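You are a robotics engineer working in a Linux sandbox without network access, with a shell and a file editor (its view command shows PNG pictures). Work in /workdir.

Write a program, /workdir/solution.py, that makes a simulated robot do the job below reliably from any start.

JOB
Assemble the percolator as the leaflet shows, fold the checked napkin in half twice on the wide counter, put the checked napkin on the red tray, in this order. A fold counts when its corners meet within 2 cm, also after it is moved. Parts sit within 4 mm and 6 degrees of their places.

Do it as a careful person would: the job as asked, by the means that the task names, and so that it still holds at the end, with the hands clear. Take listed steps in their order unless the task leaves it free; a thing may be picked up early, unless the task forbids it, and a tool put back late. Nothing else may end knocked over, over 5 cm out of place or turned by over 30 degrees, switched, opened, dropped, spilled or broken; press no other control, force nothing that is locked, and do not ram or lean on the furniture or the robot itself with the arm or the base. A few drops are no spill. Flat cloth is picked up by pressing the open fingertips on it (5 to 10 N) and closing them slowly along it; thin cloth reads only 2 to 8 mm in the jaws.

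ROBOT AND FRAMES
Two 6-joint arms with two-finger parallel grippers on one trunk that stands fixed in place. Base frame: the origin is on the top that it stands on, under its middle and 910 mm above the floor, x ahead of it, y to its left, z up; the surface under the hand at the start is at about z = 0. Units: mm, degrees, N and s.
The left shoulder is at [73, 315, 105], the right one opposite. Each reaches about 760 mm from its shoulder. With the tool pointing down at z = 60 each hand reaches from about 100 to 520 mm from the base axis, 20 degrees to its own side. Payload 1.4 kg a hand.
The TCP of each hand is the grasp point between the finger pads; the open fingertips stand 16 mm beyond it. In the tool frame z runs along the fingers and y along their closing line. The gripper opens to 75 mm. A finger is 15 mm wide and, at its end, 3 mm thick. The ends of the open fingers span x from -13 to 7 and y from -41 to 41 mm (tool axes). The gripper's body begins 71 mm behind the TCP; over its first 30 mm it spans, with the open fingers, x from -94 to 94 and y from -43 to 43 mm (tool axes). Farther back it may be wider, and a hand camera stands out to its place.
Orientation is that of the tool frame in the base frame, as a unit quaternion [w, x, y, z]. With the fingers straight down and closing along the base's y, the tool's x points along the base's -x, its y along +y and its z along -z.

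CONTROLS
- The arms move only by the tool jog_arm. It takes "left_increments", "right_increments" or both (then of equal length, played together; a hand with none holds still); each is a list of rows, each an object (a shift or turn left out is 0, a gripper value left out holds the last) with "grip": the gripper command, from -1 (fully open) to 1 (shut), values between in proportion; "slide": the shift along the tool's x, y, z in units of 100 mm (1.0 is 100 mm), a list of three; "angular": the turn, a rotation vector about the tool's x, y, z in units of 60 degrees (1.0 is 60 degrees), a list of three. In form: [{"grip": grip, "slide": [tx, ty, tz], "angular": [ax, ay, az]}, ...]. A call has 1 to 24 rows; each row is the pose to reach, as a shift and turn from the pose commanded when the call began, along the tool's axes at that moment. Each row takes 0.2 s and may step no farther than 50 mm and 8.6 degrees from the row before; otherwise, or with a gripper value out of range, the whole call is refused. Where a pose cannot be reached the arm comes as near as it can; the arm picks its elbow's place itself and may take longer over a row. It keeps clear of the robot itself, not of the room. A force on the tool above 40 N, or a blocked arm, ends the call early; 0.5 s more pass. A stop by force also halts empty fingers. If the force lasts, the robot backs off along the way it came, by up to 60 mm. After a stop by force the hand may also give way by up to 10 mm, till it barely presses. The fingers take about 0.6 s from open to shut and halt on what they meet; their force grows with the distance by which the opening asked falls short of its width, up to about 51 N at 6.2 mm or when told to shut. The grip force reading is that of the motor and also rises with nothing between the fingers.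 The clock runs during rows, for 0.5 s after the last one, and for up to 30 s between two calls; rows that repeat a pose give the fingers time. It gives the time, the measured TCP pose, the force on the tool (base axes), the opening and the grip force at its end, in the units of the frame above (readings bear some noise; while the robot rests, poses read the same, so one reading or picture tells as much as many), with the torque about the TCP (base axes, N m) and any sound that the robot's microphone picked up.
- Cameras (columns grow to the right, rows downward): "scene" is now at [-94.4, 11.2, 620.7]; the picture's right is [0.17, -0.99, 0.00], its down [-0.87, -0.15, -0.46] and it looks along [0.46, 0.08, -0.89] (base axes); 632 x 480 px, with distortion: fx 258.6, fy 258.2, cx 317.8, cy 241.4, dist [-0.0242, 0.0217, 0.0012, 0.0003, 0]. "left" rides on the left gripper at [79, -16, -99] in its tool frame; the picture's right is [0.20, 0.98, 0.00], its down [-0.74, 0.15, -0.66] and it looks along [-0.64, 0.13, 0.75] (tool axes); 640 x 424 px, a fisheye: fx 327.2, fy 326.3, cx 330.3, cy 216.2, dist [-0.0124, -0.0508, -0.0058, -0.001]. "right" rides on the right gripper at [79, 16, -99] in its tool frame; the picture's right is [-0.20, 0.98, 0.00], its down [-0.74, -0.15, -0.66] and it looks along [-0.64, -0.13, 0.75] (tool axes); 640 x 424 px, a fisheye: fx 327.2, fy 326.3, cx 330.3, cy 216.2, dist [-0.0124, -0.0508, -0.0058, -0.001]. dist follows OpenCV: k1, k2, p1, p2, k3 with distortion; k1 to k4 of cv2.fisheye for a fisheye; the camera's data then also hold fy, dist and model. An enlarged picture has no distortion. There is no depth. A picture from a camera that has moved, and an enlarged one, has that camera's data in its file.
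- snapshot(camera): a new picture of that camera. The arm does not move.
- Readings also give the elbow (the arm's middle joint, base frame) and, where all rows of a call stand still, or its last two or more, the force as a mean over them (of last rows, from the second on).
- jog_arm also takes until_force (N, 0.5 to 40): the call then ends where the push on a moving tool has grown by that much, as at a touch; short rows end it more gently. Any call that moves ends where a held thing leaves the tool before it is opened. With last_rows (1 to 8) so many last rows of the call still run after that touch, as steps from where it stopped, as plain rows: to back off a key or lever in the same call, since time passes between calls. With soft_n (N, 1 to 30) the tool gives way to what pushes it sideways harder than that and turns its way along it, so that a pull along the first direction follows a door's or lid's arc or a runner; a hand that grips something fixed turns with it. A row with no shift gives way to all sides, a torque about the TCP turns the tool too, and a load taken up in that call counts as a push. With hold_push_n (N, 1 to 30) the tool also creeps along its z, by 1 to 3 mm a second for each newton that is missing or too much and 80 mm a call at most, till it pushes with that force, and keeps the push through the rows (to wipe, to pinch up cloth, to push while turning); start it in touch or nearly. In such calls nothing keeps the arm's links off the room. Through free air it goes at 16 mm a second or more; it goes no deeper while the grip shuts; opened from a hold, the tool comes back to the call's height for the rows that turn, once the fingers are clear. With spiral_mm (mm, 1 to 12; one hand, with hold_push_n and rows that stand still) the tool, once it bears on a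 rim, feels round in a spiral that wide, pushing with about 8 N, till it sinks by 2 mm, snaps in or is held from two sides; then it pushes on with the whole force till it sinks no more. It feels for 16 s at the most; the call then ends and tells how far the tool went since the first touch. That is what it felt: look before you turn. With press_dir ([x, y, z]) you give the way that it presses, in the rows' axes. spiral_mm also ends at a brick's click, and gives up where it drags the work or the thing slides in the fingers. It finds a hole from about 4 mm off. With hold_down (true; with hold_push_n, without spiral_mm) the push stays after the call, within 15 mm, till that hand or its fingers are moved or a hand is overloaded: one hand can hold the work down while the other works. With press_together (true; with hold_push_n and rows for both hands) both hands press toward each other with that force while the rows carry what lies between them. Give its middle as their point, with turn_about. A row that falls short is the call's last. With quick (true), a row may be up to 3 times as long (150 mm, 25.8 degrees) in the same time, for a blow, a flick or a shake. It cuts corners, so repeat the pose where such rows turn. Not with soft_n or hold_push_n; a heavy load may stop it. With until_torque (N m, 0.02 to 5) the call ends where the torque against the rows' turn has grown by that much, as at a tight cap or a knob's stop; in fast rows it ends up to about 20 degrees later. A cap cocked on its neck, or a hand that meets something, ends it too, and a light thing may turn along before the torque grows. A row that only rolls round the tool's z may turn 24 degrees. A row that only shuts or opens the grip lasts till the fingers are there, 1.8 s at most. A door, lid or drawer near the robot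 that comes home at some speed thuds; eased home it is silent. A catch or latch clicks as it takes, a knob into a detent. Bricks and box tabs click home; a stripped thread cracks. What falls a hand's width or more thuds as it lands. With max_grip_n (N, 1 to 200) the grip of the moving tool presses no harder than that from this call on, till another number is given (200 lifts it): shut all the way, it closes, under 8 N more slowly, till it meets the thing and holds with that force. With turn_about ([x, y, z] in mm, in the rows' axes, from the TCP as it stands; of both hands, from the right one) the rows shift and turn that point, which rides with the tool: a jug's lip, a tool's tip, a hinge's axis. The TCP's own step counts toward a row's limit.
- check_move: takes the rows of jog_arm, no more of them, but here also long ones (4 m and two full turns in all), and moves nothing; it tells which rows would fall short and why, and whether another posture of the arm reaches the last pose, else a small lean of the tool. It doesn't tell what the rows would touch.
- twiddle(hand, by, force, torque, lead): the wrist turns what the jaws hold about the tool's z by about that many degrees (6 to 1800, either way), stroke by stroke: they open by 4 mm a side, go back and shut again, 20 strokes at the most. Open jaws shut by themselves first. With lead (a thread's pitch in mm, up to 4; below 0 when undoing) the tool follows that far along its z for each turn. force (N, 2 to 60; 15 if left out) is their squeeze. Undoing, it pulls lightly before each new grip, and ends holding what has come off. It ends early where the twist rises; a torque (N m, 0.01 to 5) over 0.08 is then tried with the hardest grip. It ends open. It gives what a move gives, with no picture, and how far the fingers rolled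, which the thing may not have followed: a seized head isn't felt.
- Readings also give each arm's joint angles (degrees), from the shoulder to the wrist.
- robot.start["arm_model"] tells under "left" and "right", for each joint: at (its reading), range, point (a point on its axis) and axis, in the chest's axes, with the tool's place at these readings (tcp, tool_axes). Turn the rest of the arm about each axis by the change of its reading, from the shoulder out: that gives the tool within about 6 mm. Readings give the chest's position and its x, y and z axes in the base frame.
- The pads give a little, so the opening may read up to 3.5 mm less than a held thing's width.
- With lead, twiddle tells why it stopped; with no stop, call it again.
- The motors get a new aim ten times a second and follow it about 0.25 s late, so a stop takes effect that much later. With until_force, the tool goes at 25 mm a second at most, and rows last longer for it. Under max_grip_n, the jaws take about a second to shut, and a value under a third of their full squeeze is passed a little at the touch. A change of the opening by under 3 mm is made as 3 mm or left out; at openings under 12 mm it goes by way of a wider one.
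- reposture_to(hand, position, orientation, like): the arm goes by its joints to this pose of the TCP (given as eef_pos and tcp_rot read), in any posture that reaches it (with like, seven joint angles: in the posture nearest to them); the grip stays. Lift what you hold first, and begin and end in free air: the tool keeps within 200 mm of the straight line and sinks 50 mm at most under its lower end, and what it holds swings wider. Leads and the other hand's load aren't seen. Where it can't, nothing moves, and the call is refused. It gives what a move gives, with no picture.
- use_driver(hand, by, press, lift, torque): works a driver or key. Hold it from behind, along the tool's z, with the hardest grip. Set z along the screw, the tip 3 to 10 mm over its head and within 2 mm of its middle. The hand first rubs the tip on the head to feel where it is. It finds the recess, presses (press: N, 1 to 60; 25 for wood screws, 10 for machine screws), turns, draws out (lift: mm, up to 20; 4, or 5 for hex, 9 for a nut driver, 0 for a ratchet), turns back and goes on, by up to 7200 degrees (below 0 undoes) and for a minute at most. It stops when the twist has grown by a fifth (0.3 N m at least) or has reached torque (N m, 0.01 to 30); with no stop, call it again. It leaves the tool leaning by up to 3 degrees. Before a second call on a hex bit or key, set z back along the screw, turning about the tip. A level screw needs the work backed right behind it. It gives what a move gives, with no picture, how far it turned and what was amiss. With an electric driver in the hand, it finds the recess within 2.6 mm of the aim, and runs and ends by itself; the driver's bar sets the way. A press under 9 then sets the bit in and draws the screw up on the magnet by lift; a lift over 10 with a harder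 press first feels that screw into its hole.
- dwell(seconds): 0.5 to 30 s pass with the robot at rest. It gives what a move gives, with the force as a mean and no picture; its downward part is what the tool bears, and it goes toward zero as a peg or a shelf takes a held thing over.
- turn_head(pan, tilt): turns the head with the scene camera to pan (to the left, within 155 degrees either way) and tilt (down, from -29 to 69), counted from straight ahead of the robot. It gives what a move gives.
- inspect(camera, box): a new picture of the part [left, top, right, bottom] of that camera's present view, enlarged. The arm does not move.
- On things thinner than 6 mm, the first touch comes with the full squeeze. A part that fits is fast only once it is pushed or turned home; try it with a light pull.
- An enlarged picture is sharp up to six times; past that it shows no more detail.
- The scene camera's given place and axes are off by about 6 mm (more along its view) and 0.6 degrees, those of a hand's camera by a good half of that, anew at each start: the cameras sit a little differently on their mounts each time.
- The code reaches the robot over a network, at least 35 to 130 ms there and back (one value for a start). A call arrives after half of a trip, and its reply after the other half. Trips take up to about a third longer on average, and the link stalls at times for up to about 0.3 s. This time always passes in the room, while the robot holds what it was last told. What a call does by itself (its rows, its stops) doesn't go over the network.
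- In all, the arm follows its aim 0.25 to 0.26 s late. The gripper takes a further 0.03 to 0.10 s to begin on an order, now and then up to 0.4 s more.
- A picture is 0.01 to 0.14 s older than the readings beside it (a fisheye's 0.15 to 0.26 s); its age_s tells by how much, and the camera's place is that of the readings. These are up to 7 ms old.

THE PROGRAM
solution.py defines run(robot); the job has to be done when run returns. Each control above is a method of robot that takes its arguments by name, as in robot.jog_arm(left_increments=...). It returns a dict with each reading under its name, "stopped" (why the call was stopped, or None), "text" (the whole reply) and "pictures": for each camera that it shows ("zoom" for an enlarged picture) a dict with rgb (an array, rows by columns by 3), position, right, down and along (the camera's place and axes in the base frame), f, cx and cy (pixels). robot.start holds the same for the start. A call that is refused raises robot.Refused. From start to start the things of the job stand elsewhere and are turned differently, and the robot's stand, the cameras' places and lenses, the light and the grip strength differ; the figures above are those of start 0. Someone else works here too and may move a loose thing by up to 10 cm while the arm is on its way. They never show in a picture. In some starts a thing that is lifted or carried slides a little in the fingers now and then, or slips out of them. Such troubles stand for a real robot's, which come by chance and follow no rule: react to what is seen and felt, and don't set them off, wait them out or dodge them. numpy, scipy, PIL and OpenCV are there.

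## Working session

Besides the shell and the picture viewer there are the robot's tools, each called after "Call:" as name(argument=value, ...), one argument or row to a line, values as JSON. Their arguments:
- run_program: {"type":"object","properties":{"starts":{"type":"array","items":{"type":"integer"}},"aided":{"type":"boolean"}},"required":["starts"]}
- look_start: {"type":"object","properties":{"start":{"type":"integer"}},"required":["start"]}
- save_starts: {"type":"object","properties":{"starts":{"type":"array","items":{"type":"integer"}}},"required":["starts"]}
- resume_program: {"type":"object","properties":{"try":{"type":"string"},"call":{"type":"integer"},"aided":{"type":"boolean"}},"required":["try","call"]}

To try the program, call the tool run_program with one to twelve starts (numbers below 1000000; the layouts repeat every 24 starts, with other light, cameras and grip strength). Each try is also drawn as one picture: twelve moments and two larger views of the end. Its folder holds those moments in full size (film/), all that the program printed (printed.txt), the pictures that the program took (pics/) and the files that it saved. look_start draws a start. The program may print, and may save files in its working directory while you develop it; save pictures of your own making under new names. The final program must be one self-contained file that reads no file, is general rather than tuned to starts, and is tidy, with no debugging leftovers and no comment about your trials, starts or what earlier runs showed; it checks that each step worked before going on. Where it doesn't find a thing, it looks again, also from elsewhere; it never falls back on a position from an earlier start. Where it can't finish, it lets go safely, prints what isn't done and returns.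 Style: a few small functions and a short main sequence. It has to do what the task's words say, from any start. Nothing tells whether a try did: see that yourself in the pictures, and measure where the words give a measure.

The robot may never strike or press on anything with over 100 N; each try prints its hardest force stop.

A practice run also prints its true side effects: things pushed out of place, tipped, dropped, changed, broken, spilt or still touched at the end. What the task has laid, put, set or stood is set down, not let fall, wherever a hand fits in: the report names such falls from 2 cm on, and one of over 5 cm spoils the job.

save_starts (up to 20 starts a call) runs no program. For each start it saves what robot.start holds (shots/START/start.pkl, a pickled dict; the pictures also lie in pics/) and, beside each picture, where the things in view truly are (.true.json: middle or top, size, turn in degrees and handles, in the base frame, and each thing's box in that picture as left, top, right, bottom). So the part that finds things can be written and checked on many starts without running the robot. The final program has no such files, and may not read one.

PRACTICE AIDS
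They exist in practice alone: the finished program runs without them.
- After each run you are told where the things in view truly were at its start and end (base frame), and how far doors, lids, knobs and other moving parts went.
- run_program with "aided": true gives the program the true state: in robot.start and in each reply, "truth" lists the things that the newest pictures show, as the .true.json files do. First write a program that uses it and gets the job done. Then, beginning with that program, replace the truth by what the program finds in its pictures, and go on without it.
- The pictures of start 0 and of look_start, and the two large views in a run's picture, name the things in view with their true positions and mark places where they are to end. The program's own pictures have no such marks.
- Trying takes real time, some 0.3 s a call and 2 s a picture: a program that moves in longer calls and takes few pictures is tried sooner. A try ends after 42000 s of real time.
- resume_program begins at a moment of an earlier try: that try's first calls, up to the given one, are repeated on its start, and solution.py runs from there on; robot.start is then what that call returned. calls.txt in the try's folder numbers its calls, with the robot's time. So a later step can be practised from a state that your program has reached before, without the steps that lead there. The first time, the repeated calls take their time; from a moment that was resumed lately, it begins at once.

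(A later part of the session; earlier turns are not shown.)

View /workdir/pics/all0.png

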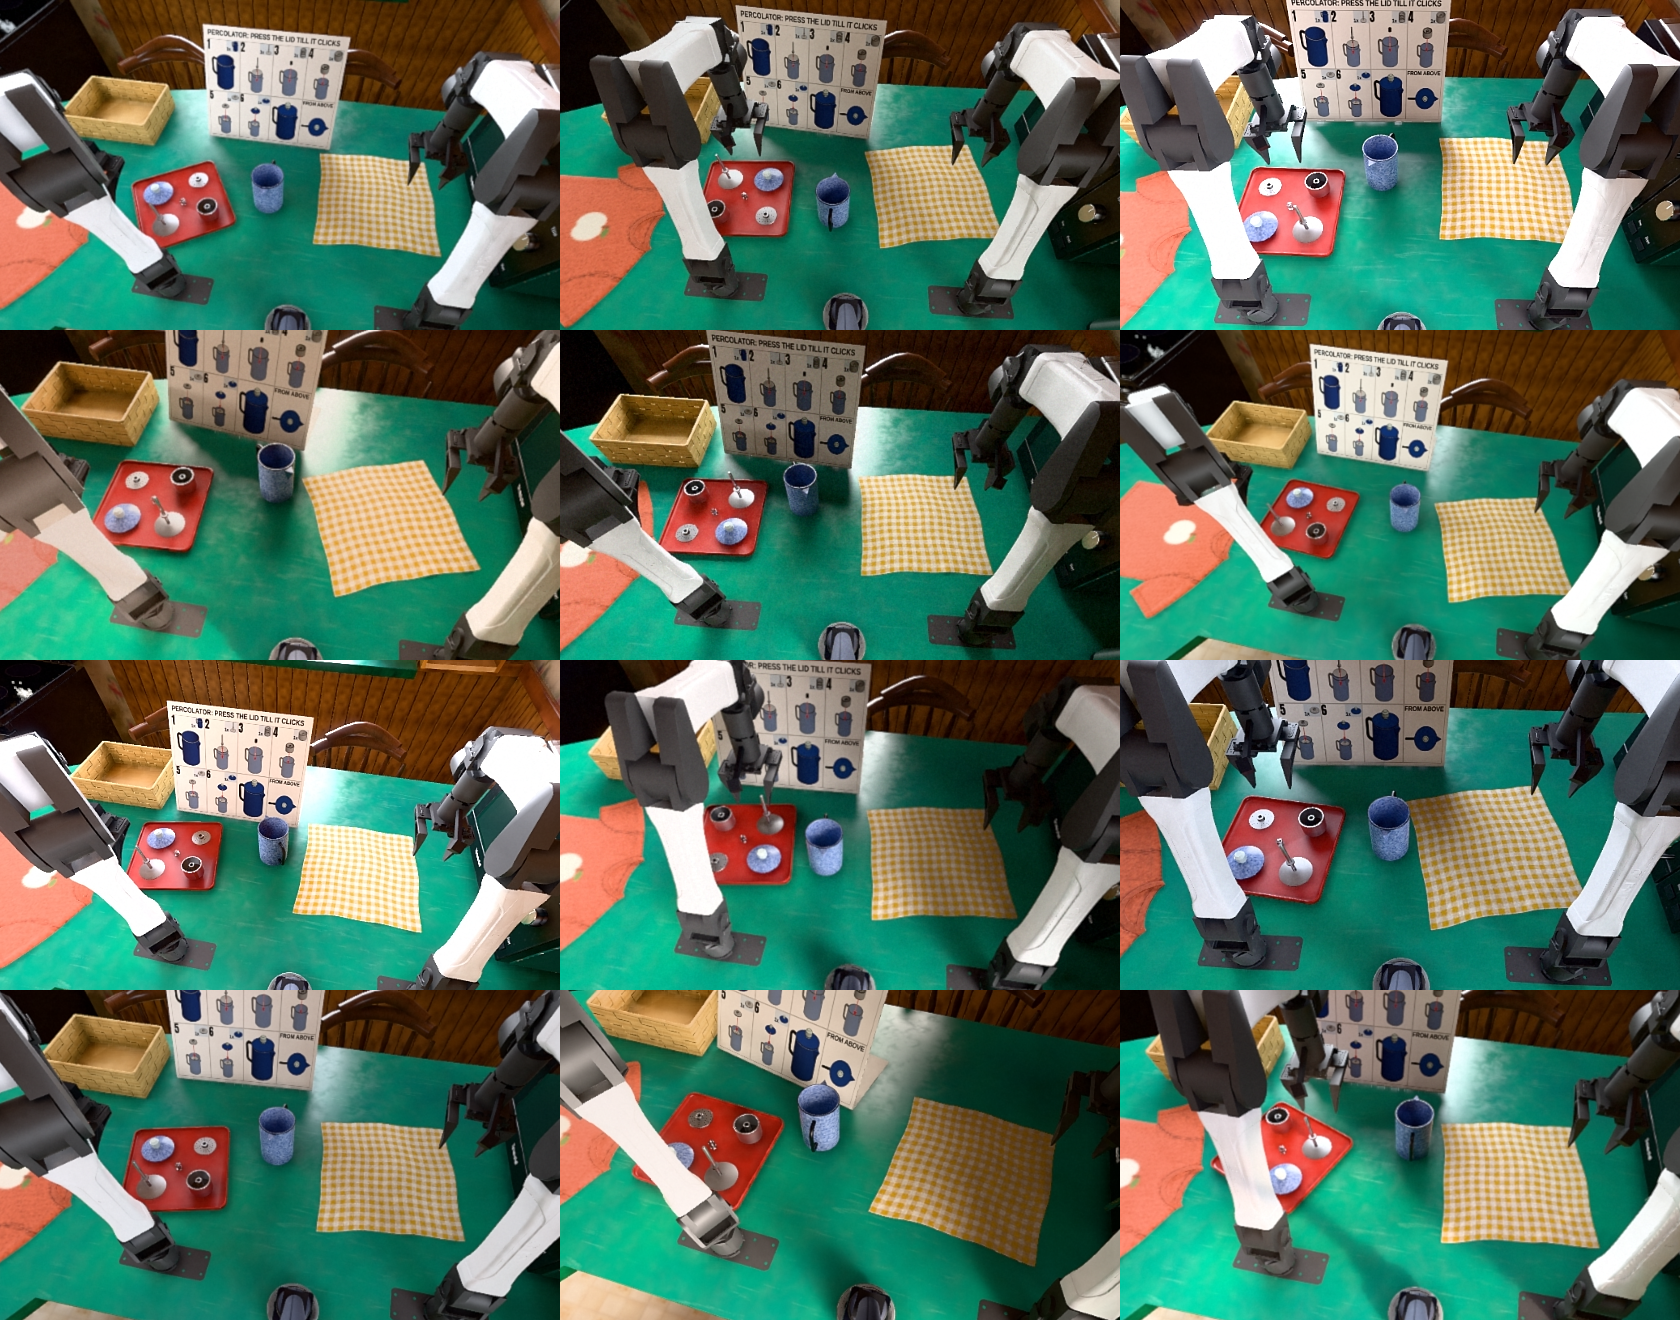

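View /workdir/pics/all1.png

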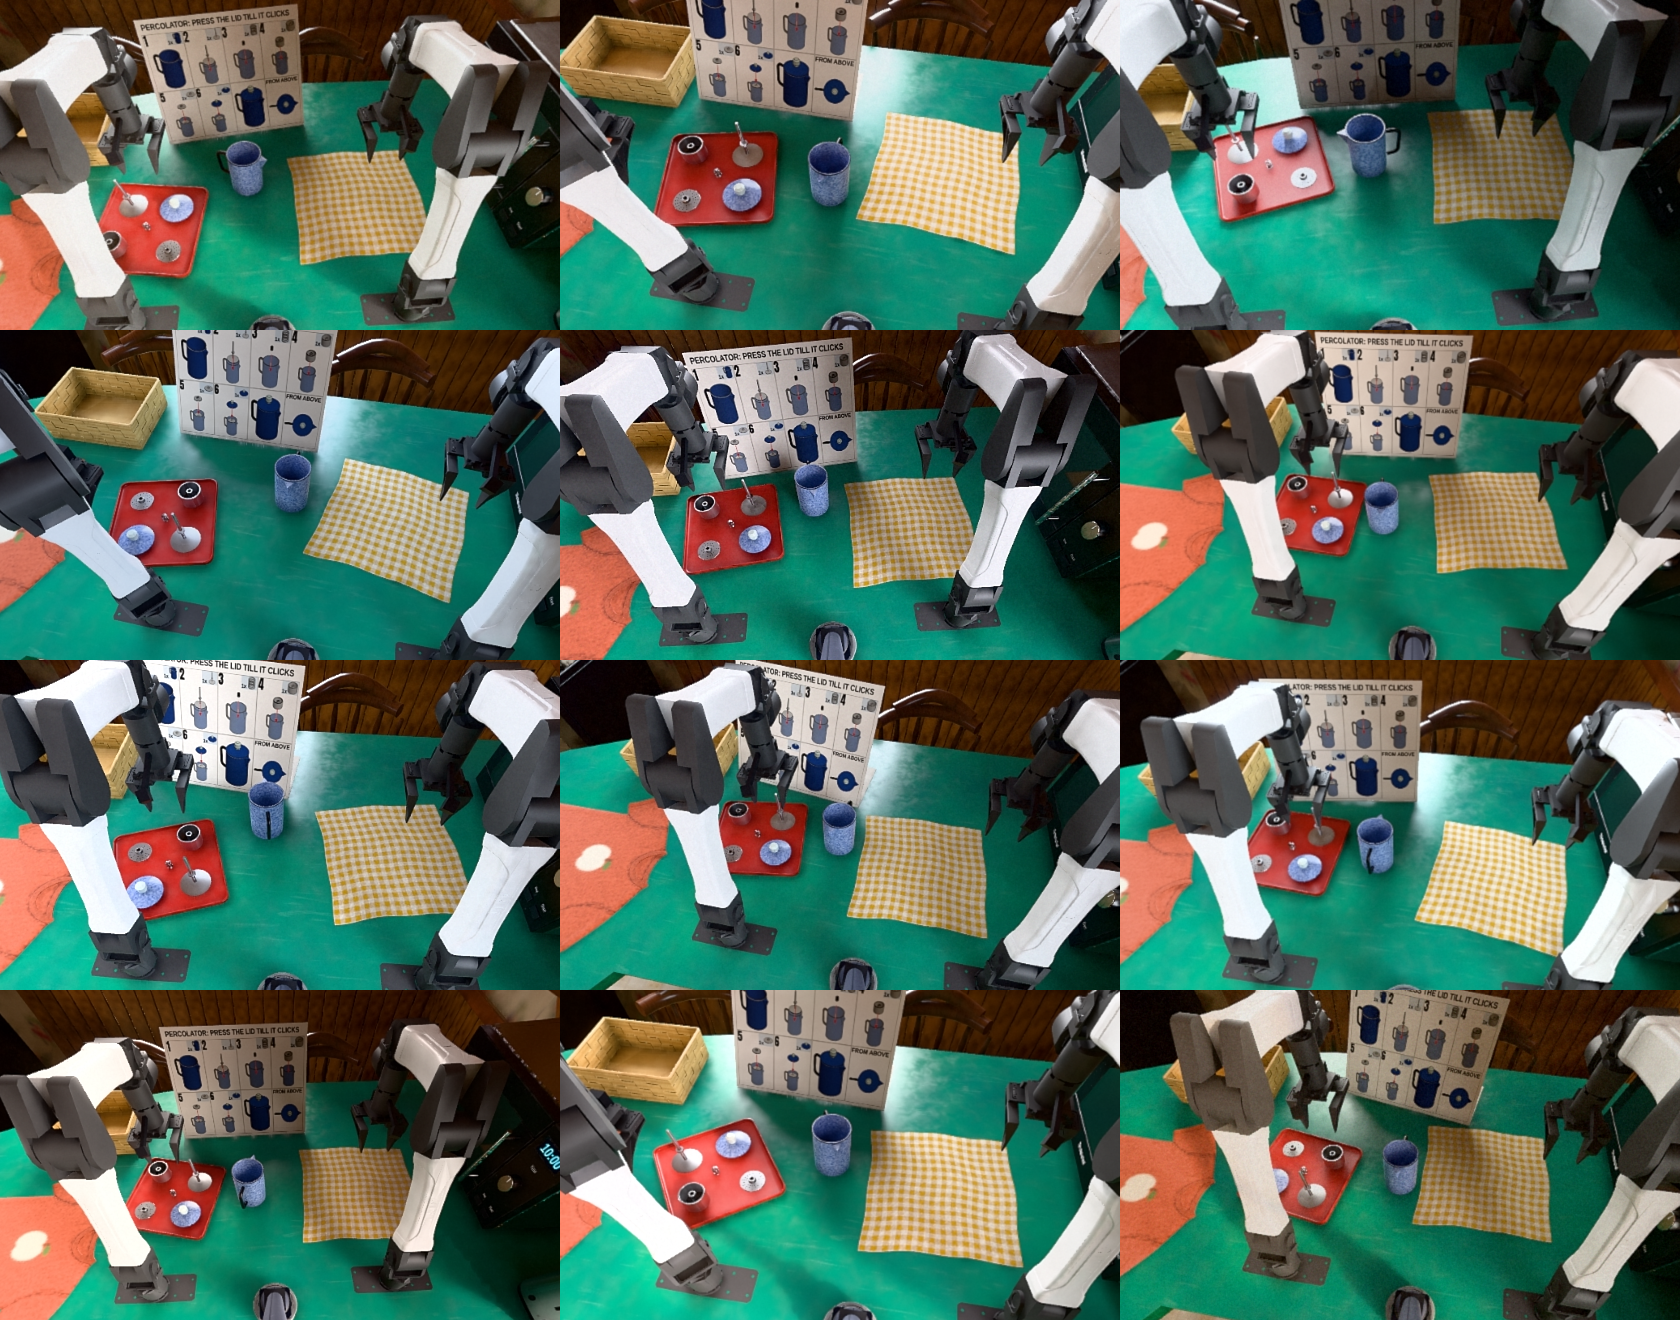

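```bash
cd /workdir; python3 -c "
import pickle,json,glob
import numpy as np
for s in list(range(26))+[48]:
    T={}
    for c in ['scene','left','right']:
        for t in json.load(open(f'shots/{s}/pics/000_{c}.true.json'))['things']:
            if 'centre' in t: T[t['name']]=t
    st=pickle.load(open(f'shots/{s}/start.pkl','rb'))
    g=lambda n: (tuple(int(v) for v in T[n]['centre'][:2])+(int(T[n].get('yaw',0)),)) if n in T else None
    print(s,'pot',g('percolator'),'tray',g('red tray'),'leaf',g('percolator leaflet'),'mw',g('microwave door'),'nap',[(int(a),int(b)) for a,b,c in T['checked napkin']['own_corners']], 'f',st['pictures']['scene']['f'],st['pictures']['left']['f'],st['pictures']['scene']['position'])
"
cat > solution.py <<'E'
import numpy as np
def run(robot):
    r = robot.inspect(camera='scene', box=[235, 15, 400, 160])
    print(r['text'], {k:v for k,v in r['pictures']['zoom'].items() if k!='rgb'}, r['pictures']['zoom']['rgb'].shape)
    robot.inspect(camera='scene', box=[240, 30, 320, 100])
    robot.inspect(camera='scene', box=[310, 35, 390, 105])
    robot.inspect(camera='scene', box=[240, 85, 320, 150])
    robot.inspect(camera='scene', box=[170, 155, 280, 250])
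    robot.inspect(camera='scene', box=[270, 150, 350, 220])
    robot.inspect(camera='left', box=[20, 40, 220, 240])
    r = robot.snapshot(camera='left')
    print(r)
E
```

```text
0 pot (365, 108, 176) tray (307, 360, 122) leaf None mw (481, -493, 0) nap [(238, -36), (255, -379), (597, -368), (579, -26)] f 258.6 327.2 [-94.4  11.2 620.7]
1 pot (271, 50, -2) tray (324, 306, 3) leaf (699, 154, -96) mw (481, -543, 0) nap [(187, -82), (245, -421), (583, -370), (525, -31)] f 257.6 327.2 [-95.8   3.9 618.7]
2 pot (431, 58, 157) tray (316, 294, 179) leaf (741, 104, -89) mw (481, -543, 0) nap [(240, -87), (234, -430), (575, -442), (582, -100)] f 291.5 327.2 [-93.    1.9 621.1]
3 pot (441, 120, -131) tray (339, 412, -178) leaf None mw (481, -493, 0) nap [(164, -63), (288, -384), (609, -266), (486, 54)] f 310.7 327.2 [-95.7  11.2 619.5]
4 pot (410, 139, -155) tray (344, 381, -88) leaf None mw (481, -543, 0) nap [(186, -38), (214, -380), (555, -359), (527, -17)] f 265.6 327.2 [-96.1   5.  618.5]
5 pot (386, 98, -168) tray (333, 397, 86) leaf None mw (481, -493, 0) nap [(136, -73), (228, -403), (560, -318), (468, 12)] f 245.2 327.2 [-96.4  13.1 619.2]
6 pot (397, 113, 34) tray (347, 410, 101) leaf None mw (481, -493, 0) nap [(220, 28), (229, -316), (571, -312), (562, 31)] f 257.3 327.2 [-93.7  13.3 621.6]
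7 pot (326, 106, -173) tray (345, 328, -81) leaf (659, 262, -88) mw (481, -493, 0) nap [(173, -30), (229, -368), (568, -318), (511, 20)] f 292.8 327.2 [-87.8  11.5 607.9]
8 pot (333, 38, 175) tray (309, 294, 173) leaf (671, 124, -88) mw (431, -543, 0) nap [(121, -56), (193, -391), (529, -326), (457, 9)] f 318.0 327.2 [-97.    3.5 617.7]
9 pot (412, 113, 174) tray (301, 355, 104) leaf None mw (481, -493, 0) nap [(193, -23), (237, -364), (577, -326), (533, 14)] f 289.0 327.2 [-99.1  12.2 616.8]
10 pot (355, 202, 6) tray (259, 432, 176) leaf None mw (481, -443, 0) nap [(209, 47), (188, -295), (529, -323), (550, 19)] f 324.7 327.2 [-101.7   17.5  615.9]
11 pot (404, 77, 5) tray (330, 393, -113) leaf (710, 234, -89) mw (481, -493, 0) nap [(169, -30), (223, -369), (562, -322), (508, 17)] f 301.7 327.2 [-100.    12.2  616.2]
12 pot (433, 56, -111) tray (302, 297, -7) leaf (723, 89, -81) mw (481, -593, 0) nap [(177, -76), (191, -419), (532, -411), (518, -68)] f 288.6 327.2 [-93.3  -3.5 620.9]
13 pot (338, 90, 171) tray (324, 351, -78) leaf None mw (481, -493, 0) nap [(266, 22), (237, -320), (577, -355), (606, -14)] f 320.0 327.2 [-96.3  10.9 618.9]
14 pot (438, 12, 94) tray (454, 257, 14) leaf (737, -13, -90) mw (481, -593, 0) nap [(258, -111), (235, -453), (575, -483), (599, -141)] f 327.6 327.2 [-94.1  -6.2 620.3]
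15 pot (431, 76, 178) tray (292, 380, -166) leaf None mw (481, -493, 0) nap [(267, 22), (203, -315), (537, -386), (602, -49)] f 300.8 327.2 [-94.9  13.  620.4]
16 pot (419, 35, -173) tray (346, 261, -82) leaf (646, 113, -83) mw (431, -593, 0) nap [(143, -59), (152, -402), (494, -401), (485, -58)] f 266.0 327.2 [-96.9  -3.9 617.7]
17 pot (354, 130, -171) tray (347, 333, -91) leaf (708, 161, -84) mw (481, -493, 0) nap [(209, -39), (275, -375), (612, -316), (545, 21)] f 260.0 327.2 [-97.6  10.  617.7]
18 pot (439, 66, 9) tray (297, 299, -161) leaf (680, 210, -99) mw (481, -543, 0) nap [(175, -107), (229, -446), (568, -398), (513, -60)] f 296.1 327.2 [-93.1   4.7 621. ]
19 pot (388, 103, 166) tray (357, 337, -82) leaf (654, 266, -99) mw (481, -493, 0) nap [(161, 43), (171, -301), (512, -297), (503, 46)] f 271.5 327.2 [-97.   13.2 618.7]
20 pot (371, 115, -5) tray (388, 350, -95) leaf (692, 249, -83) mw (481, -493, 0) nap [(216, -2), (164, -341), (500, -399), (553, -60)] f 289.6 327.2 [-91.7   8.7 622.8]
21 pot (325, 61, -16) tray (342, 292, -103) leaf (683, 84, -89) mw (481, -593, 0) nap [(171, -83), (161, -426), (502, -443), (512, -100)] f 250.0 327.2 [-93.5  -2.9 617.7]
22 pot (402, 104, -158) tray (322, 367, 35) leaf None mw (481, -493, 0) nap [(171, 7), (190, -336), (531, -324), (513, 19)] f 320.3 327.2 [-95.6  10.2 619.4]
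23 pot (350, 80, 179) tray (320, 348, 170) leaf (717, 97, -101) mw (481, -493, 0) nap [(220, 28), (229, -316), (571, -312), (562, 31)] f 278.8 327.2 [-96.4  11.1 618.9]
24 pot (365, 108, 176) tray (307, 360, 122) leaf None mw (481, -493, 0) nap [(238, -36), (255, -379), (597, -368), (579, -26)] f 296.2 327.2 [-99.4  13.6 616.8]
25 pot (271, 50, -2) tray (324, 306, 3) leaf (699, 154, -96) mw (481, -543, 0) nap [(187, -82), (245, -421), (583, -370), (525, -31)] f 308.4 327.2 [-93.9   4.2 620.3]
48 pot (365, 108, 176) tray (307, 360, 122) leaf None mw (481, -493, 0) nap [(238, -36), (255, -379), (597, -368), (579, -26)] f 324.6 327.2 [-100.1   12.8  616.1]
```

Call:
run_program(
  starts=[0],
  aided=true,
)

```text
start 0: the program ran to its end; ended at 1 s after 8 calls; force stops 0; side effects: none; picture: runs/004_start0/film.png
truly, at the start (base frame, mm): percolator middle [365.0, 108.0, 58.0], turned 176.0 degrees; pump stem middle [224.0, 380.0, 56.0], turned 122.0 degrees; coil spring middle [305.0, 354.0, 12.0], turned 122.0 degrees; coffee strainer middle [285.0, 269.0, 22.0], turned 122.0 degrees; spreader disc middle [397.0, 338.0, 10.0], turned 122.0 degrees; percolator lid middle [326.0, 440.0, 24.0], turned 122.0 degrees; checked napkin middle [422.0, -206.0, 0.0], its own corners [[238.0, -36.0, 1.0], [255.0, -379.0, 1.0], [597.0, -368.0, 1.0], [579.0, -26.0, 1.0]], 100% lying open; wide counter top [400.0, 70.0, 0.0], turned -90.0 degrees; red tray top [307.0, 360.0, 4.0], turned 122.0 degrees; red tray middle [307.0, 360.0, 6.0], turned 122.0 degrees; microwave door middle [481.0, -493.0, 144.0], turned to 0.0 degrees (shut 0.0, open 100.0); microwave time dial middle [236.0, -468.0, 149.0], turned to 0.0 degrees (shut 0.0, open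 330.0); microwave stop button middle [258.0, -477.0, 47.0], slid to -0.0 (shut 0.0, open 2.0); microwave start button middle [214.0, -477.0, 47.0], slid to -0.0 (shut 0.0, open 2.0); orange t-shirt middle [195.0, 794.0, 2.0], its own corners (two of the hem, then the upper outer ends) [[362.0, 1025.0, 2.0], [29.0, 1025.0, 2.0], [-57.0, 679.0, 3.0], [447.0, 679.0, 3.0]], the middle of its top edge [195.0, 591.0, 2.0], 100% lying open; microwave turntable middle [472.0, -663.0, 49.0], turned to 0.0 degrees (shut 0.0, open 90.0)
truly, at the end (base frame, mm): percolator middle [365.0, 108.0, 58.0], turned 176.0 degrees; pump stem middle [224.0, 380.0, 56.0], turned 122.0 degrees; coil spring middle [305.0, 354.0, 12.0], turned 122.0 degrees; coffee strainer middle [285.0, 269.0, 22.0], turned 122.0 degrees; spreader disc middle [397.0, 338.0, 10.0], turned 122.0 degrees; percolator lid middle [326.0, 440.0, 24.0], turned 122.0 degrees; checked napkin middle [422.0, -206.0, 0.0], its own corners [[238.0, -36.0, 1.0], [255.0, -379.0, 1.0], [597.0, -368.0, 1.0], [579.0, -26.0, 1.0]], 100% lying open; wide counter top [400.0, 70.0, 0.0], turned -90.0 degrees; red tray top [307.0, 360.0, 4.0], turned 122.0 degrees; red tray middle [307.0, 360.0, 6.0], turned 122.0 degrees; microwave door middle [481.0, -493.0, 144.0], turned to 0.0 degrees (shut 0.0, open 100.0); microwave time dial middle [236.0, -468.0, 149.0], turned to 0.0 degrees (shut 0.0, open 330.0); microwave stop button middle [258.0, -477.0, 47.0], slid to -0.0 (shut 0.0, open 2.0); microwave start button middle [214.0, -477.0, 47.0], slid to -0.0 (shut 0.0, open 2.0); orange t-shirt middle [195.0, 794.0, 2.0], its own corners (two of the hem, then the upper outer ends) [[362.0, 1025.0, 2.0], [29.0, 1025.0, 2.0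], [-57.0, 679.0, 3.0], [447.0, 679.0, 3.0]], the middle of its top edge [195.0, 591.0, 2.0], 100% lying open; microwave turntable middle [472.0, -663.0, 49.0], turned to 0.0 degrees (shut 0.0, open 90.0)
truly, parts that move: microwave door turns from 0 (shut) to 100 (open) degrees: 0 at the start, 0 to 0 on the way, 0 at the end; microwave time dial turns from 0 (shut) to 330 (open) degrees: 0 at the start, 0 to 0 on the way, 0 at the end; microwave stop button slides from 0 (shut) to 2 (open) mm: -0 at the start, -0 to -0 on the way, -0 at the end; microwave start button slides from 0 (shut) to 2 (open) mm: -0 at the start, -0 to -0 on the way, -0 at the end; microwave turntable turns from 0 (shut) to 90 (open) degrees: 0 at the start, 0 to 0 on the way, 0 at the end
t_top_z': [0.0, 12.0]}, {'name': 'microwave door', 'centre': [481.0, -493.0, 144.0], 'handles': [[321.0, -441.0, 144.0]], 'moves': 'turns', 'axis': [0.0, 0.0, -1.0], 'pivot': [668.0, -479.0, 138.0], 'now': 0.0, 'shut_open': [0.0, 100.0]}, {'name': 'microwave time dial', 'centre': [236.0, -468.0, 149.0], 'handles': [[236.0, -465.0, 149.0]], 'moves': 'turns', 'axis': [0.0, -1.0, 0.0], 'pivot': [236.0, -479.0, 149.0], 'now': 0.0, 'shut_open': [0.0, 330.0]}, {'name': 'microwave stop button', 'centre': [258.0, -477.0, 47.0], 'handles': [[258.0, -475.0, 47.0]], 'moves': 'slides', 'axis': [0.0, -1.0, 0.0], 'now': -0.0, 'shut_open': [0.0, 2.0]}, {'name': 'microwave start button', 'centre': [214.0, -477.0, 47.0], 'handles': [[214.0, -475.0, 47.0]], 'moves': 'slides', 'axis': [0.0, -1.0, 0.0], 'now': -0.0, 'shut_open': [0.0, 2.0]}, {'name': 'orange t-shirt', 'centre': [195.0, 794.0, 2.0], 'corners': [[-57.0, 679.0, 3.0], [447.0, 679.0, 3.0], [362.0, 1025.0, 2.0], [29.0, 1025.0, 2.0]], 'top_z': 8.0, 'own_corners':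 [[362.0, 1025.0, 2.0], [29.0, 1025.0, 2.0], [-57.0, 679.0, 3.0], [447.0, 679.0, 3.0]], 'lies_open': 1.0, 'neck': [195.0, 591.0, 2.0]}, {'name': 'microwave turntable', 'centre': [472.0, -663.0, 49.0], 'moves': 'turns', 'axis': [0.0, 0.0, 1.0], 'pivot': [472.0, -663.0, 40.0], 'now': 0.0, 'shut_open': [0.0, 90.0]}], 'pictures': {'left': {'position': array([132.2, 499.8, 211.8]), 'right': array([-0.2045,  0.9788,  0.0094]), 'down': array([0.7442, 0.1492, 0.651 ]), 'along': array([ 0.6359,  0.1401, -0.759 ]), 'f': 327.2, 'cx': 330.3, 'cy': 216.2, 'fy': 326.3, 'dist': array([-0.0124, -0.0508, -0.0058, -0.001 ]), 'model': 'fisheye', 'age_s': 0.238, 'rgb': array([[[0, 1, 1],
        [1, 1, 1],
        [0, 0, 0],
        ...,
        [0, 1, 2],
        [2, 1, 2],
        [0, 0, 0]],

       [[0, 0, 0],
        [0, 0, 0],
        [0, 0, 0],
        ...,
        [0, 0, 0],
        [2, 1, 2],
        [1, 0, 2]],

       [[0, 0, 0],
        [0, 0, 0],
        [0, 0, 0],
        ...,
        [0, 2, 0],
        [3, 2, 2],
        [2, 2, 1]],

       ...,

       [[0, 1, 0],
        [0, 0, 0],
        [0, 1, 1],
        ...,
        [0, 0, 0],
        [2, 1, 2],
        [3, 2, 2]],

       [[0, 1, 0],
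        [0, 0, 0],
        [0, 1, 0],
        ...,
        [1, 1, 0],
        [0, 0, 0],
        [1, 0, 0]],

       [[0, 0, 0],
        [2, 0, 0],
        [1, 0, 0],
        ...,
        [0, 0, 0],
        [0, 0, 0],
        [1, 0, 0]]], shape=(424, 640, 3), dtype=uint8)}}}
```

```bash
cd /workdir; ls runs/004_start0 runs/004_start0/pics; head -c 1800 runs/004_start0/printed.txt; echo; cat runs/004_start0/calls.txt; cat runs/004_start0/pics/*zoom*.json | head -c 1500
```

```text
runs/004_start0:
calls.txt
film
film.png
pics
printed.txt
solution.py

runs/004_start0/pics:
000_left.json
000_left.png
000_right.json
000_right.png
000_scene.json
000_scene.png
001_zoom.json
001_zoom.png
002_zoom.json
002_zoom.png
003_zoom.json
003_zoom.png
004_zoom.json
004_zoom.png
005_zoom.json
005_zoom.png
006_zoom.json
006_zoom.png
007_zoom.json
007_zoom.png
008_left.json
008_left.png
3.26 times; it has an f, cx and cy of its own {'position': array([-94.4,  11.2, 620.7]), 'right': array([ 0.1683, -0.9857,  0.    ]), 'down': array([-0.8733, -0.1491, -0.4637]), 'along': array([ 0.4571,  0.078 , -0.886 ]), 'f': 842.3, 'cx': 316.9, 'cy': 745.1, 'age_s': 0.042} (479, 632, 3)
{'stopped': None, 'text': 'taken', 'taken': '', 'truth': [{'name': 'percolator', 'centre': [365.0, 108.0, 58.0], 'size': [139.0, 84.0, 115.0], 'yaw': 176.0, 'tilt': 0, 'foot_top_z': [0.0, 115.0]}, {'name': 'pump stem', 'centre': [224.0, 380.0, 56.0], 'size': [74.0, 74.0, 104.0], 'yaw': 122.0, 'tilt': 0, 'foot_top_z': [4.0, 108.0]}, {'name': 'coil spring', 'centre': [305.0, 354.0, 12.0], 'size': [15.0, 15.0, 16.0], 'yaw': 122.0, 'tilt': 0, 'foot_top_z': [4.0, 20.0]}, {'name': 'coffee strainer', 'centre': [285.0, 269.0, 22.0], 'size': [58.0, 57.0, 36.0], 'yaw': 122.0, 'tilt': 0, 'foot_top_z': [4.0, 40.0]}, {'name': 'spreader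 disc', 'centre': [397.0, 338.0, 10.0], 'size': [60.0, 60.0, 12.0], 'yaw': 122.0, 'tilt': 0, 'foot_top_z': [4.0, 16.0]}, {'name': 'percolator lid', 'centre': [326.0, 440.0, 24.0], 'size': [86.0, 86.0, 39.0], 'yaw': 122.0, 'tilt': 0, 'foot_top_z': [4.0, 43.0]}, {'name': 'checked napkin', 'centre': [422.0, -206.0, 0.0], 'corners': [[255.0, -379.0, 1.0], [597.0, -368.0, 1.0], [579.0, -26.0, 1.0], [238.0, -36.0, 1.0]], 'top_z': 3.0, 'own_corners': [[238.0, -36.0, 1.0], [255.0, -379.0, 1.0], [597.0, -368.0, 1.0], [579.0, -26.0, 1.0]], 'lies_open': 1.0}, {'name': 'wide counter', 'top': [400.0, 70.0, 0.0], 'size': [940.0, 940.0], 'yaw': -90.0}, {'name': 'red tray', 'top': [307.0, 360.0, 4.0], 'size': [250.0, 250.0], 'yaw': 122.0}, {'name': 'red tray', 'centre': [307.0, 360.0, 6.0], 'size': [260.0, 260.0, 12.0], 'yaw': 122.0, 'tilt': 0, 'foot_top_z': [0.0, 12.0]}, {'name': '
1 0.1 s inspect
2 0.2 s inspect
3 0.2 s inspect
4 0.3 s inspect
5 0.4 s inspect
6 0.5 s inspect
7 0.6 s inspect
8 0.7 s snapshot
{"position": [-94.4, 11.2, 620.7], "right": [0.1683, -0.9857, 0.0], "down": [-0.8733, -0.1491, -0.4637], "along": [0.4571, 0.078, -0.886], "f": 842.3, "cx": 316.9, "cy": 745.1, "age_s": 0.042}{"position": [-94.4, 11.2, 620.7], "right": [0.1683, -0.9857, 0.0], "down": [-0.8733, -0.1491, -0.4637], "along": [0.4571, 0.078, -0.886], "f": 1741.7, "cx": 572.8, "cy": 1439.5, "age_s": 0.056}{"position": [-94.4, 11.2, 620.7], "right": [0.1683, -0.9857, 0.0], "down": [-0.8733, -0.1491, -0.4637], "along": [0.4571, 0.078, -0.886], "f": 1741.7, "cx": 97.7, "cy": 1405.5, "age_s": 0.036}{"position": [-94.4, 11.2, 620.7], "right": [0.1683, -0.9857, 0.0], "down": [-0.8733, -0.1491, -0.4637], "along": [0.4571, 0.078, -0.886], "f": 1870.3, "cx": 591.8, "cy": 1143.2, "age_s": 0.039}{"position": [-94.4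, 11.2, 620.7], "right": [0.1683, -0.9857, 0.0], "down": [-0.8733, -0.1491, -0.4637], "along": [0.4571, 0.078, -0.886], "f": 1290.3, "cx": 781.8, "cy": 435.6, "age_s": 0.029}{"position": [-94.4, 11.2, 620.7], "right": [0.1683, -0.9857, 0.0], "down": [-0.8733, -0.1491, -0.4637], "along": [0.4571, 0.078, -0.886], "f": 1755.7, "cx": 369.3, "cy": 624.2, "age_s": 0.042}{"position": [132.2, 499.8, 211.8], "right": [-0.2045, 0.9788, 0.0094], "down": [0.7442, 0.1492, 0.651], "along": [0.6359, 0.1401, -0.759], "f": 281.5, "cx": 603.6, "cy": 603.6, "age_s": 0.248}
```

View /workdir/runs/004_start0/pics/001_zoom.png

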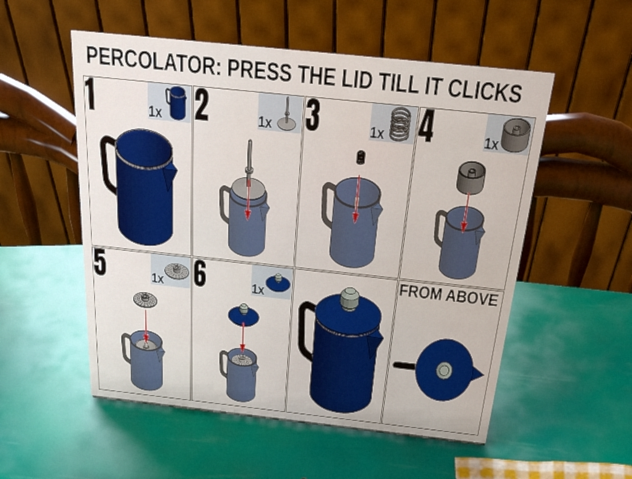

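```bash
cd /workdir; cat > montage.py <<'E'
import sys, cv2, numpy as np
def montage(files, out, cols=3, scale=1.0, label=True):
    ims=[cv2.imread(f) if isinstance(f,str) else f for f in files]
    h=max(i.shape[0] for i in ims); w=max(i.shape[1] for i in ims)
    tiles=[]
    for f,i in zip(files,ims):
        t=np.zeros((h,w,3),np.uint8); t[:i.shape[0],:i.shape[1]]=i
        if label and isinstance(f,str): cv2.putText(t,'/'.join(f.split('/')[-3:])[-40:],(4,16),0,0.5,(0,255,255),1)
        tiles.append(t)
    while len(tiles)%cols: tiles.append(np.zeros((h,w,3),np.uint8))
    M=np.vstack([np.hstack(tiles[r:r+cols]) for r in range(0,len(tiles),cols)])
    if scale!=1: M=cv2.resize(M,None,fx=scale,fy=scale,interpolation=cv2.INTER_AREA if scale<1 else cv2.INTER_CUBIC)
    cv2.imwrite(out,M)
if __name__=='__main__':
    montage(sys.argv[4:],sys.argv[1],int(sys.argv[2]),float(sys.argv[3]))
E
python3 montage.py pics/m.png 3 1 runs/004_start0/pics/00[2-7]_zoom.png
```

```text
(no output)
```

View /workdir/pics/m.png

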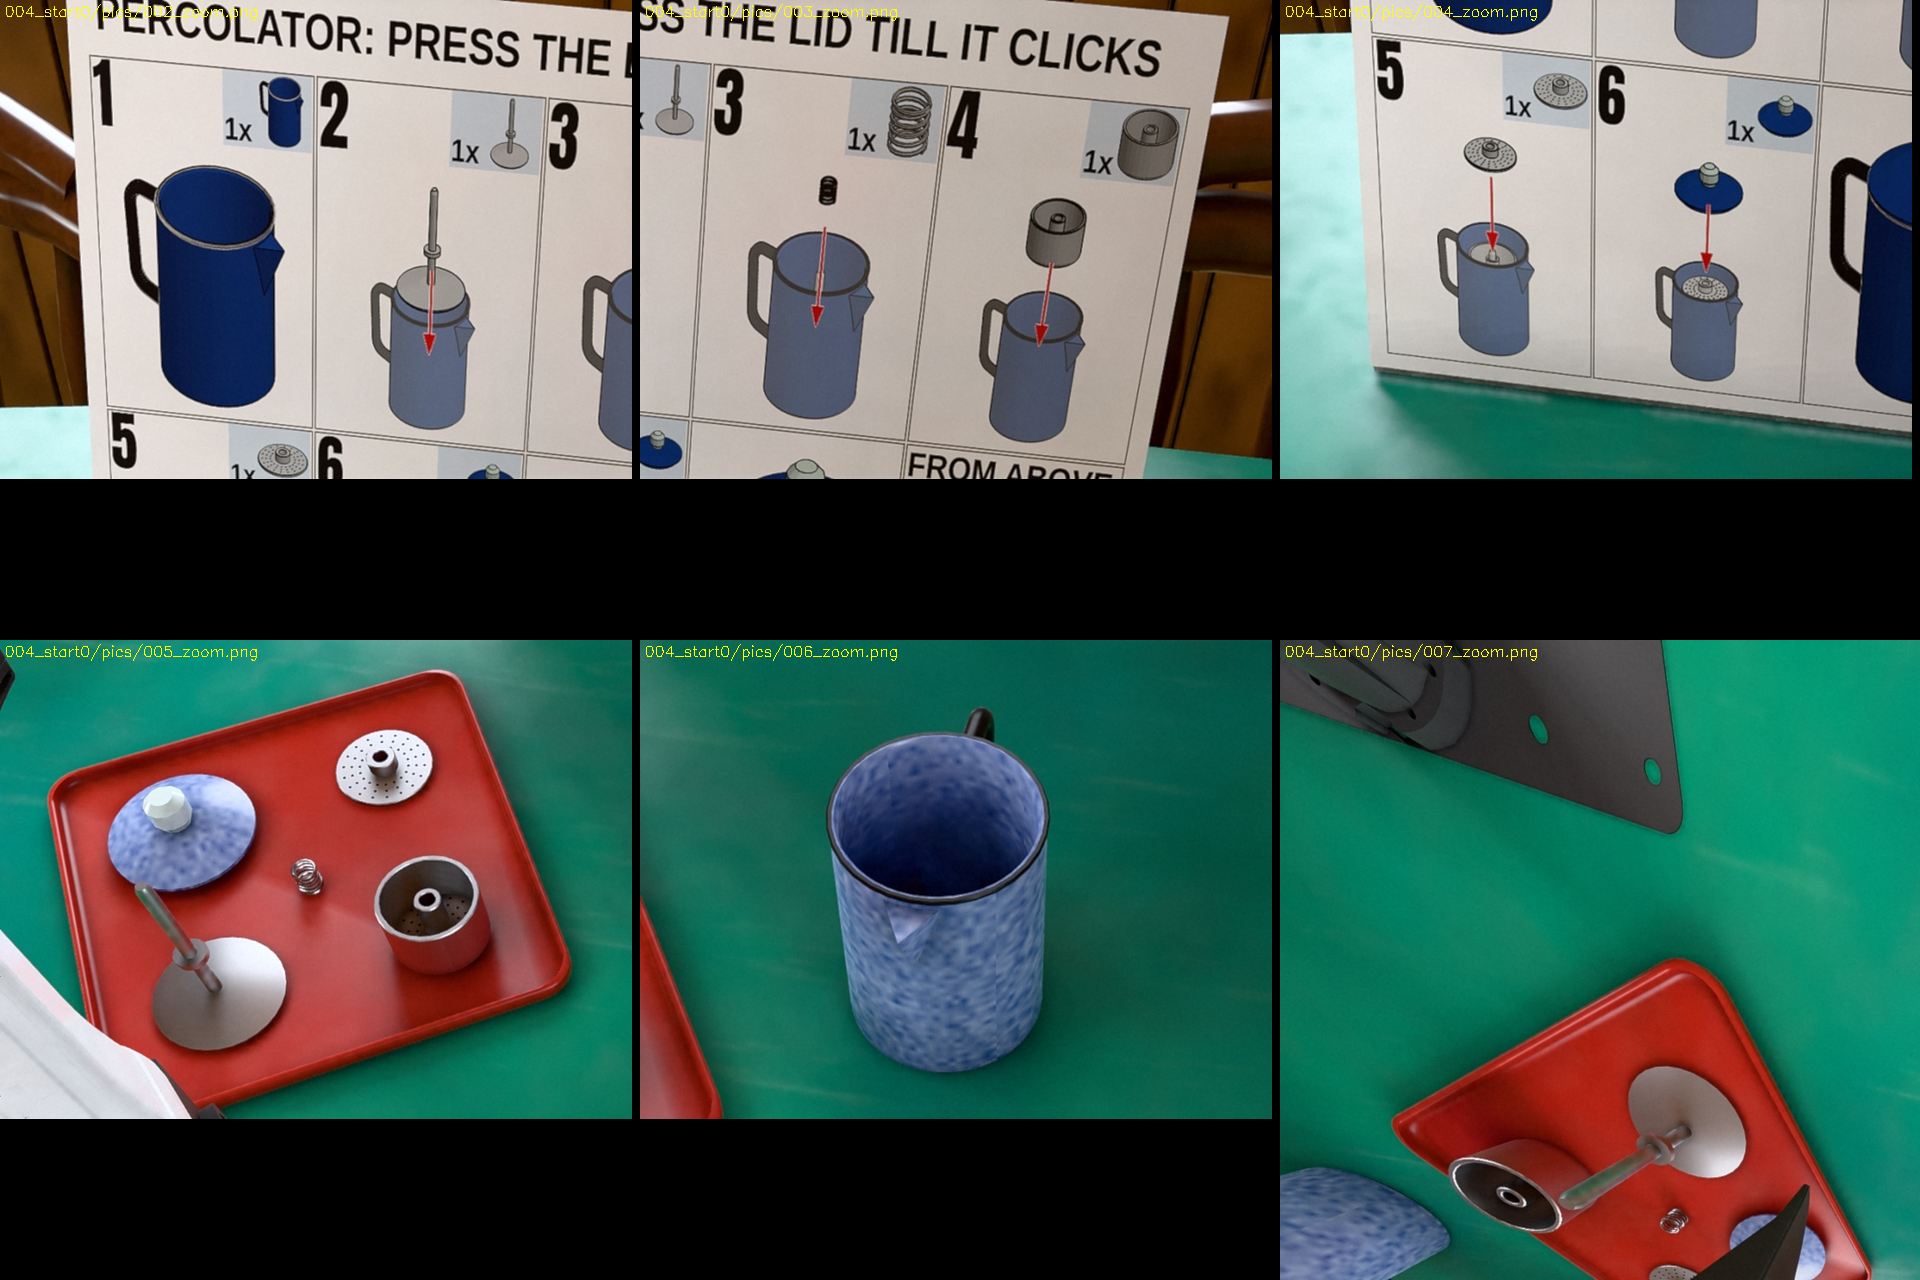

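```bash
cd /workdir; mkdir -p dev; cat > dev/base.py <<'E'
import numpy as np, pickle, time, os, sys
from scipy.spatial.transform import Rotation as Rot
class Log:
    def __init__(s, robot):
        s.r=robot; s.start=robot.start; s.Refused=robot.Refused; s.log=[('start',{}, {k:v for k,v in robot.start.items() if k!='pictures'})]
    def __getattr__(s,n):
        f=getattr(s.r,n)
        def g(**kw):
            r=f(**kw)
            s.log.append((n,kw,{k:r[k] for k in r.keys() if k!='pictures'}))
            return r
        return g
    def save(s): pickle.dump(s.log,open('log.pkl','wb'))
def pose(r,h):
    q=r[h+'_tcp_rot']; return np.array(r[h+'_eef_pos'],float), Rot.from_quat([q[1],q[2],q[3],q[0]])
DOWN=Rot.from_quat([0,1,0,0])
E
cat > solution.py <<'E'
import sys,os,time
print(os.getcwd(), os.listdir('.'), os.path.exists('/workdir/dev/base.py'))
E
cat dev/base.py >> solution.py
cat >> solution.py <<'E'
def run(robot):
    robot=Log(robot)
    p,R=pose(robot.start,'left')
    def step(d,n=2,hold=0):
        rows=[{'slide':list(np.array(d)/100*(i+1)/n)} for i in range(n)]
        rows+= [rows[-1]]*hold
        t=time.time()
        r=robot.jog_arm(left_increments=rows)
        print(d,r['left_eef_pos'],r['left_tcp_rot'],r['left_joint angles'],r['left_force'],round(time.time()-t,2),list(r['pictures'].keys()))
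        return r
    r=step([0,0,-80],4)
    print(r['text'])
    for i in range(6): step([0,0,2])
    for i in range(6): step([0,0,-2])
    for i in range(6): step([2,0,0])
    for i in range(6): step([-2,0,0])
    for i in range(6): step([0,2,0])
    for i in range(6): step([0,-2,0])
    print(robot.check_move(left_increments=[{'slide':[-3,0,0]}])['text'])
    print(robot.check_move(left_increments=[{'slide':[-.3,0,0]}]))
    print(robot.dwell(seconds=2)['text'])
    robot.save()
E
```

```text
(no output)
```

Call:
run_program(
  starts=[1],
)

```text
start 1: the program ran to its end; ended at 39 s after 40 calls; force stops 0; side effects: none; picture: runs/005_start1/film.png
truly, at the start (base frame, mm): percolator middle [271.0, 50.0, 58.0], turned -2.0 degrees; pump stem middle [380.0, 369.0, 56.0], turned 3.0 degrees; coil spring middle [319.0, 310.0, 12.0], turned 3.0 degrees; coffee strainer middle [254.0, 368.0, 22.0], turned 3.0 degrees; spreader disc middle [261.0, 237.0, 10.0], turned 3.0 degrees; percolator lid middle [385.0, 251.0, 24.0], turned 3.0 degrees; checked napkin middle [390.0, -229.0, 0.0], its own corners [[187.0, -82.0, 1.0], [245.0, -421.0, 1.0], [583.0, -370.0, 1.0], [525.0, -31.0, 1.0]], 100% lying open; wide counter top [400.0, 20.0, 0.0], turned -90.0 degrees; red tray top [324.0, 306.0, 4.0], turned 3.0 degrees; red tray middle [324.0, 306.0, 6.0], turned 3.0 degrees; microwave door middle [481.0, -543.0, 144.0], turned to 0.0 degrees (shut 0.0, open 100.0); microwave time dial middle [236.0, -518.0, 149.0], turned to 0.0 degrees (shut 0.0, open 330.0); microwave stop button middle [258.0, -527.0, 47.0], slid to -0.0 (shut 0.0, open 2.0); microwave start button middle [214.0, -527.0, 47.0], slid to -0.0 (shut 0.0, open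 2.0); percolator leaflet middle [699.0, 154.0, 133.0], turned -96.0 degrees; splint basket middle [630.0, 630.0, 43.0], turned -180.0 degrees
truly, at the end (base frame, mm): percolator middle [271.0, 50.0, 58.0], turned -2.0 degrees; pump stem middle [380.0, 369.0, 56.0], turned 3.0 degrees; coil spring middle [319.0, 310.0, 12.0], turned 3.0 degrees; coffee strainer middle [254.0, 368.0, 22.0], turned 3.0 degrees; spreader disc middle [261.0, 237.0, 10.0], turned 3.0 degrees; percolator lid middle [385.0, 251.0, 24.0], turned 3.0 degrees; checked napkin middle [390.0, -229.0, 0.0], its own corners [[187.0, -82.0, 1.0], [245.0, -421.0, 1.0], [583.0, -370.0, 1.0], [525.0, -31.0, 1.0]], 100% lying open; wide counter top [400.0, 20.0, 0.0], turned -90.0 degrees; red tray top [324.0, 306.0, 4.0], turned 3.0 degrees; red tray middle [324.0, 306.0, 6.0], turned 3.0 degrees; microwave door middle [481.0, -543.0, 144.0], turned to 0.0 degrees (shut 0.0, open 100.0); microwave time dial middle [236.0, -518.0, 149.0], turned to 0.0 degrees (shut 0.0, open 330.0); microwave stop button middle [258.0, -527.0, 47.0], slid to -0.0 (shut 0.0, open 2.0); microwave start button middle [214.0, -527.0, 47.0], slid to -0.0 (shut 0.0, open 2.0); percolator leaflet middle [699.0, 154.0, 133.0], turned -96.0 degrees; splint basket middle [630.0, 630.0, 43.0], turned -180.0 degrees
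truly, parts that move: microwave door turns from 0 (shut) to 100 (open) degrees: 0 at the start, 0 to 0 on the way, 0 at the end; microwave time dial turns from 0 (shut) to 330 (open) degrees: 0 at the start, 0 to 0 on the way, 0 at the end; microwave stop button slides from 0 (shut) to 2 (open) mm: -0 at the start, -0 to -0 on the way, -0 at the end; microwave start button slides from 0 (shut) to 2 (open) mm: -0 at the start, -0 to -0 on the way, -0 at the end; microwave turntable turns from 0 (shut) to 90 (open) degrees: 0 at the start, 0 to 0 on the way, 0 at the end
.7, 304.8, 148.8] [-0.007, 0.0, 1.0, -0.003] [-0.9, 26.3, 0.0, 66.8, 87.7, 89.7, -0.8] [-1.5, -0.4, -0.8] 0.63 []
[0, 2, 0] [397.8, 307.2, 148.5] [-0.007, -0.001, 1.0, -0.003] [-1.2, 26.3, 0.0, 66.8, 87.7, 89.7, -1.2] [-2.6, 0.1, -1.1] 0.91 []
[0, -2, 0] [398.0, 305.9, 148.4] [-0.006, 0.001, 1.0, -0.003] [-1.0, 26.3, 0.0, 66.8, 87.6, 89.7, -1.1] [0.2, 0.2, 0.0] 0.74 []
[0, -2, 0] [397.8, 305.0, 148.4] [-0.006, 0.001, 1.0, -0.003] [-0.9, 26.3, 0.0, 66.8, 87.6, 89.7, -1.0] [0.4, 0.9, 0.2] 0.71 []
[0, -2, 0] [398.1, 303.4, 148.8] [-0.006, 0.001, 1.0, -0.003] [-0.6, 26.3, 0.0, 66.8, 87.6, 89.7, -0.7] [4.2, 1.1, 2.0] 0.73 []
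[0, -2, 0] [397.7, 302.0, 148.5] [-0.006, 0.001, 1.0, -0.003] [-0.4, 26.3, 0.0, 66.8, 87.6, 89.7, -0.5] [-1.7, 0.2, -0.5] 0.82 []
[0, -2, 0] [397.9, 300.1, 148.4] [-0.007, 0.001, 1.0, -0.004] [-0.1, 26.3, 0.0, 66.8, 87.6, 89.7, -0.3] [-0.7, 0.3, -0.5] 0.99 []
[0, -2, 0] [397.7, 298.4, 148.3] [-0.007, 0.001, 1.0, -0.004] [0.1, 26.3, 0.0, 66.8, 87.6, 89.6, 0.0] [0.4, 0.4, 0.8] 0.66 []
left hand would fall short: row 1 (row 1: joint 4 at its end (1 is at the shoulder); short by 298.0 mm and 0.0 degrees; no clear posture reaches the last pose from here)
{'stopped': None, 'text': 'left hand would fall short: row 1 (row 1: joint 4 at its end (1 is at the shoulder); short by 28.0 mm and 0.0 degrees; no clear posture reaches the last pose from here; it does with the tool turned by [11.0, -11.0, 0.0] degrees about the base axes)', 'left hand would fall short': 'row 1 (row 1: joint 4 at its end (1 is at the shoulder); short by 28.0 mm and 0.0 degrees; no clear posture reaches the last pose from here; it does with the tool turned by [11.0, -11.0, 0.0] degrees about the base axes)', 'pictures': {}}
t: 38.8
left_eef_pos: [397.7, 298.4, 148.3]
left_tcp_rot: [-0.007, 0.001, 1.0, -0.004]
left_force: [0.5, 0.9, -0.3]
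left_mean force: [-0.21, 0.19, -0.01]
left_moment: [-0.03, 0.01, -0.01]
left_width: 74.9
left_gripper_force: 0.1
left_joint angles: [0.1, 26.3, 0.0, 66.8, 87.6, 89.6, 0.0]
left_elbow: [196.9, 299.9, 342.0]
right_eef_pos: [398.8, -295.7, 118.4]
right_tcp_rot: [-0.015, 0.0, 1.0, 0.003]
right_force: [0.1, 0.5, -0.5]
right_mean force: [0.3, -0.02, 0.16]
right_moment: [-0.05, 0.01, 0.01]
right_width: 74.9
right_gripper_force: 0.0
right_joint angles: [0.5, 26.6, 0.0, 73.5, 81.6, 89.7, 0.4]
right_elbow: [198.0, -298.9, 340.9]
chest position: [0.0, -0.1, 104.9]
chest axes: [[1.0, 0.0, 0.0], [0.0, 1.0, 0.0], [0.0, 0.0, 1.0]]
head pan, tilt: [3.4, 64.1]
```

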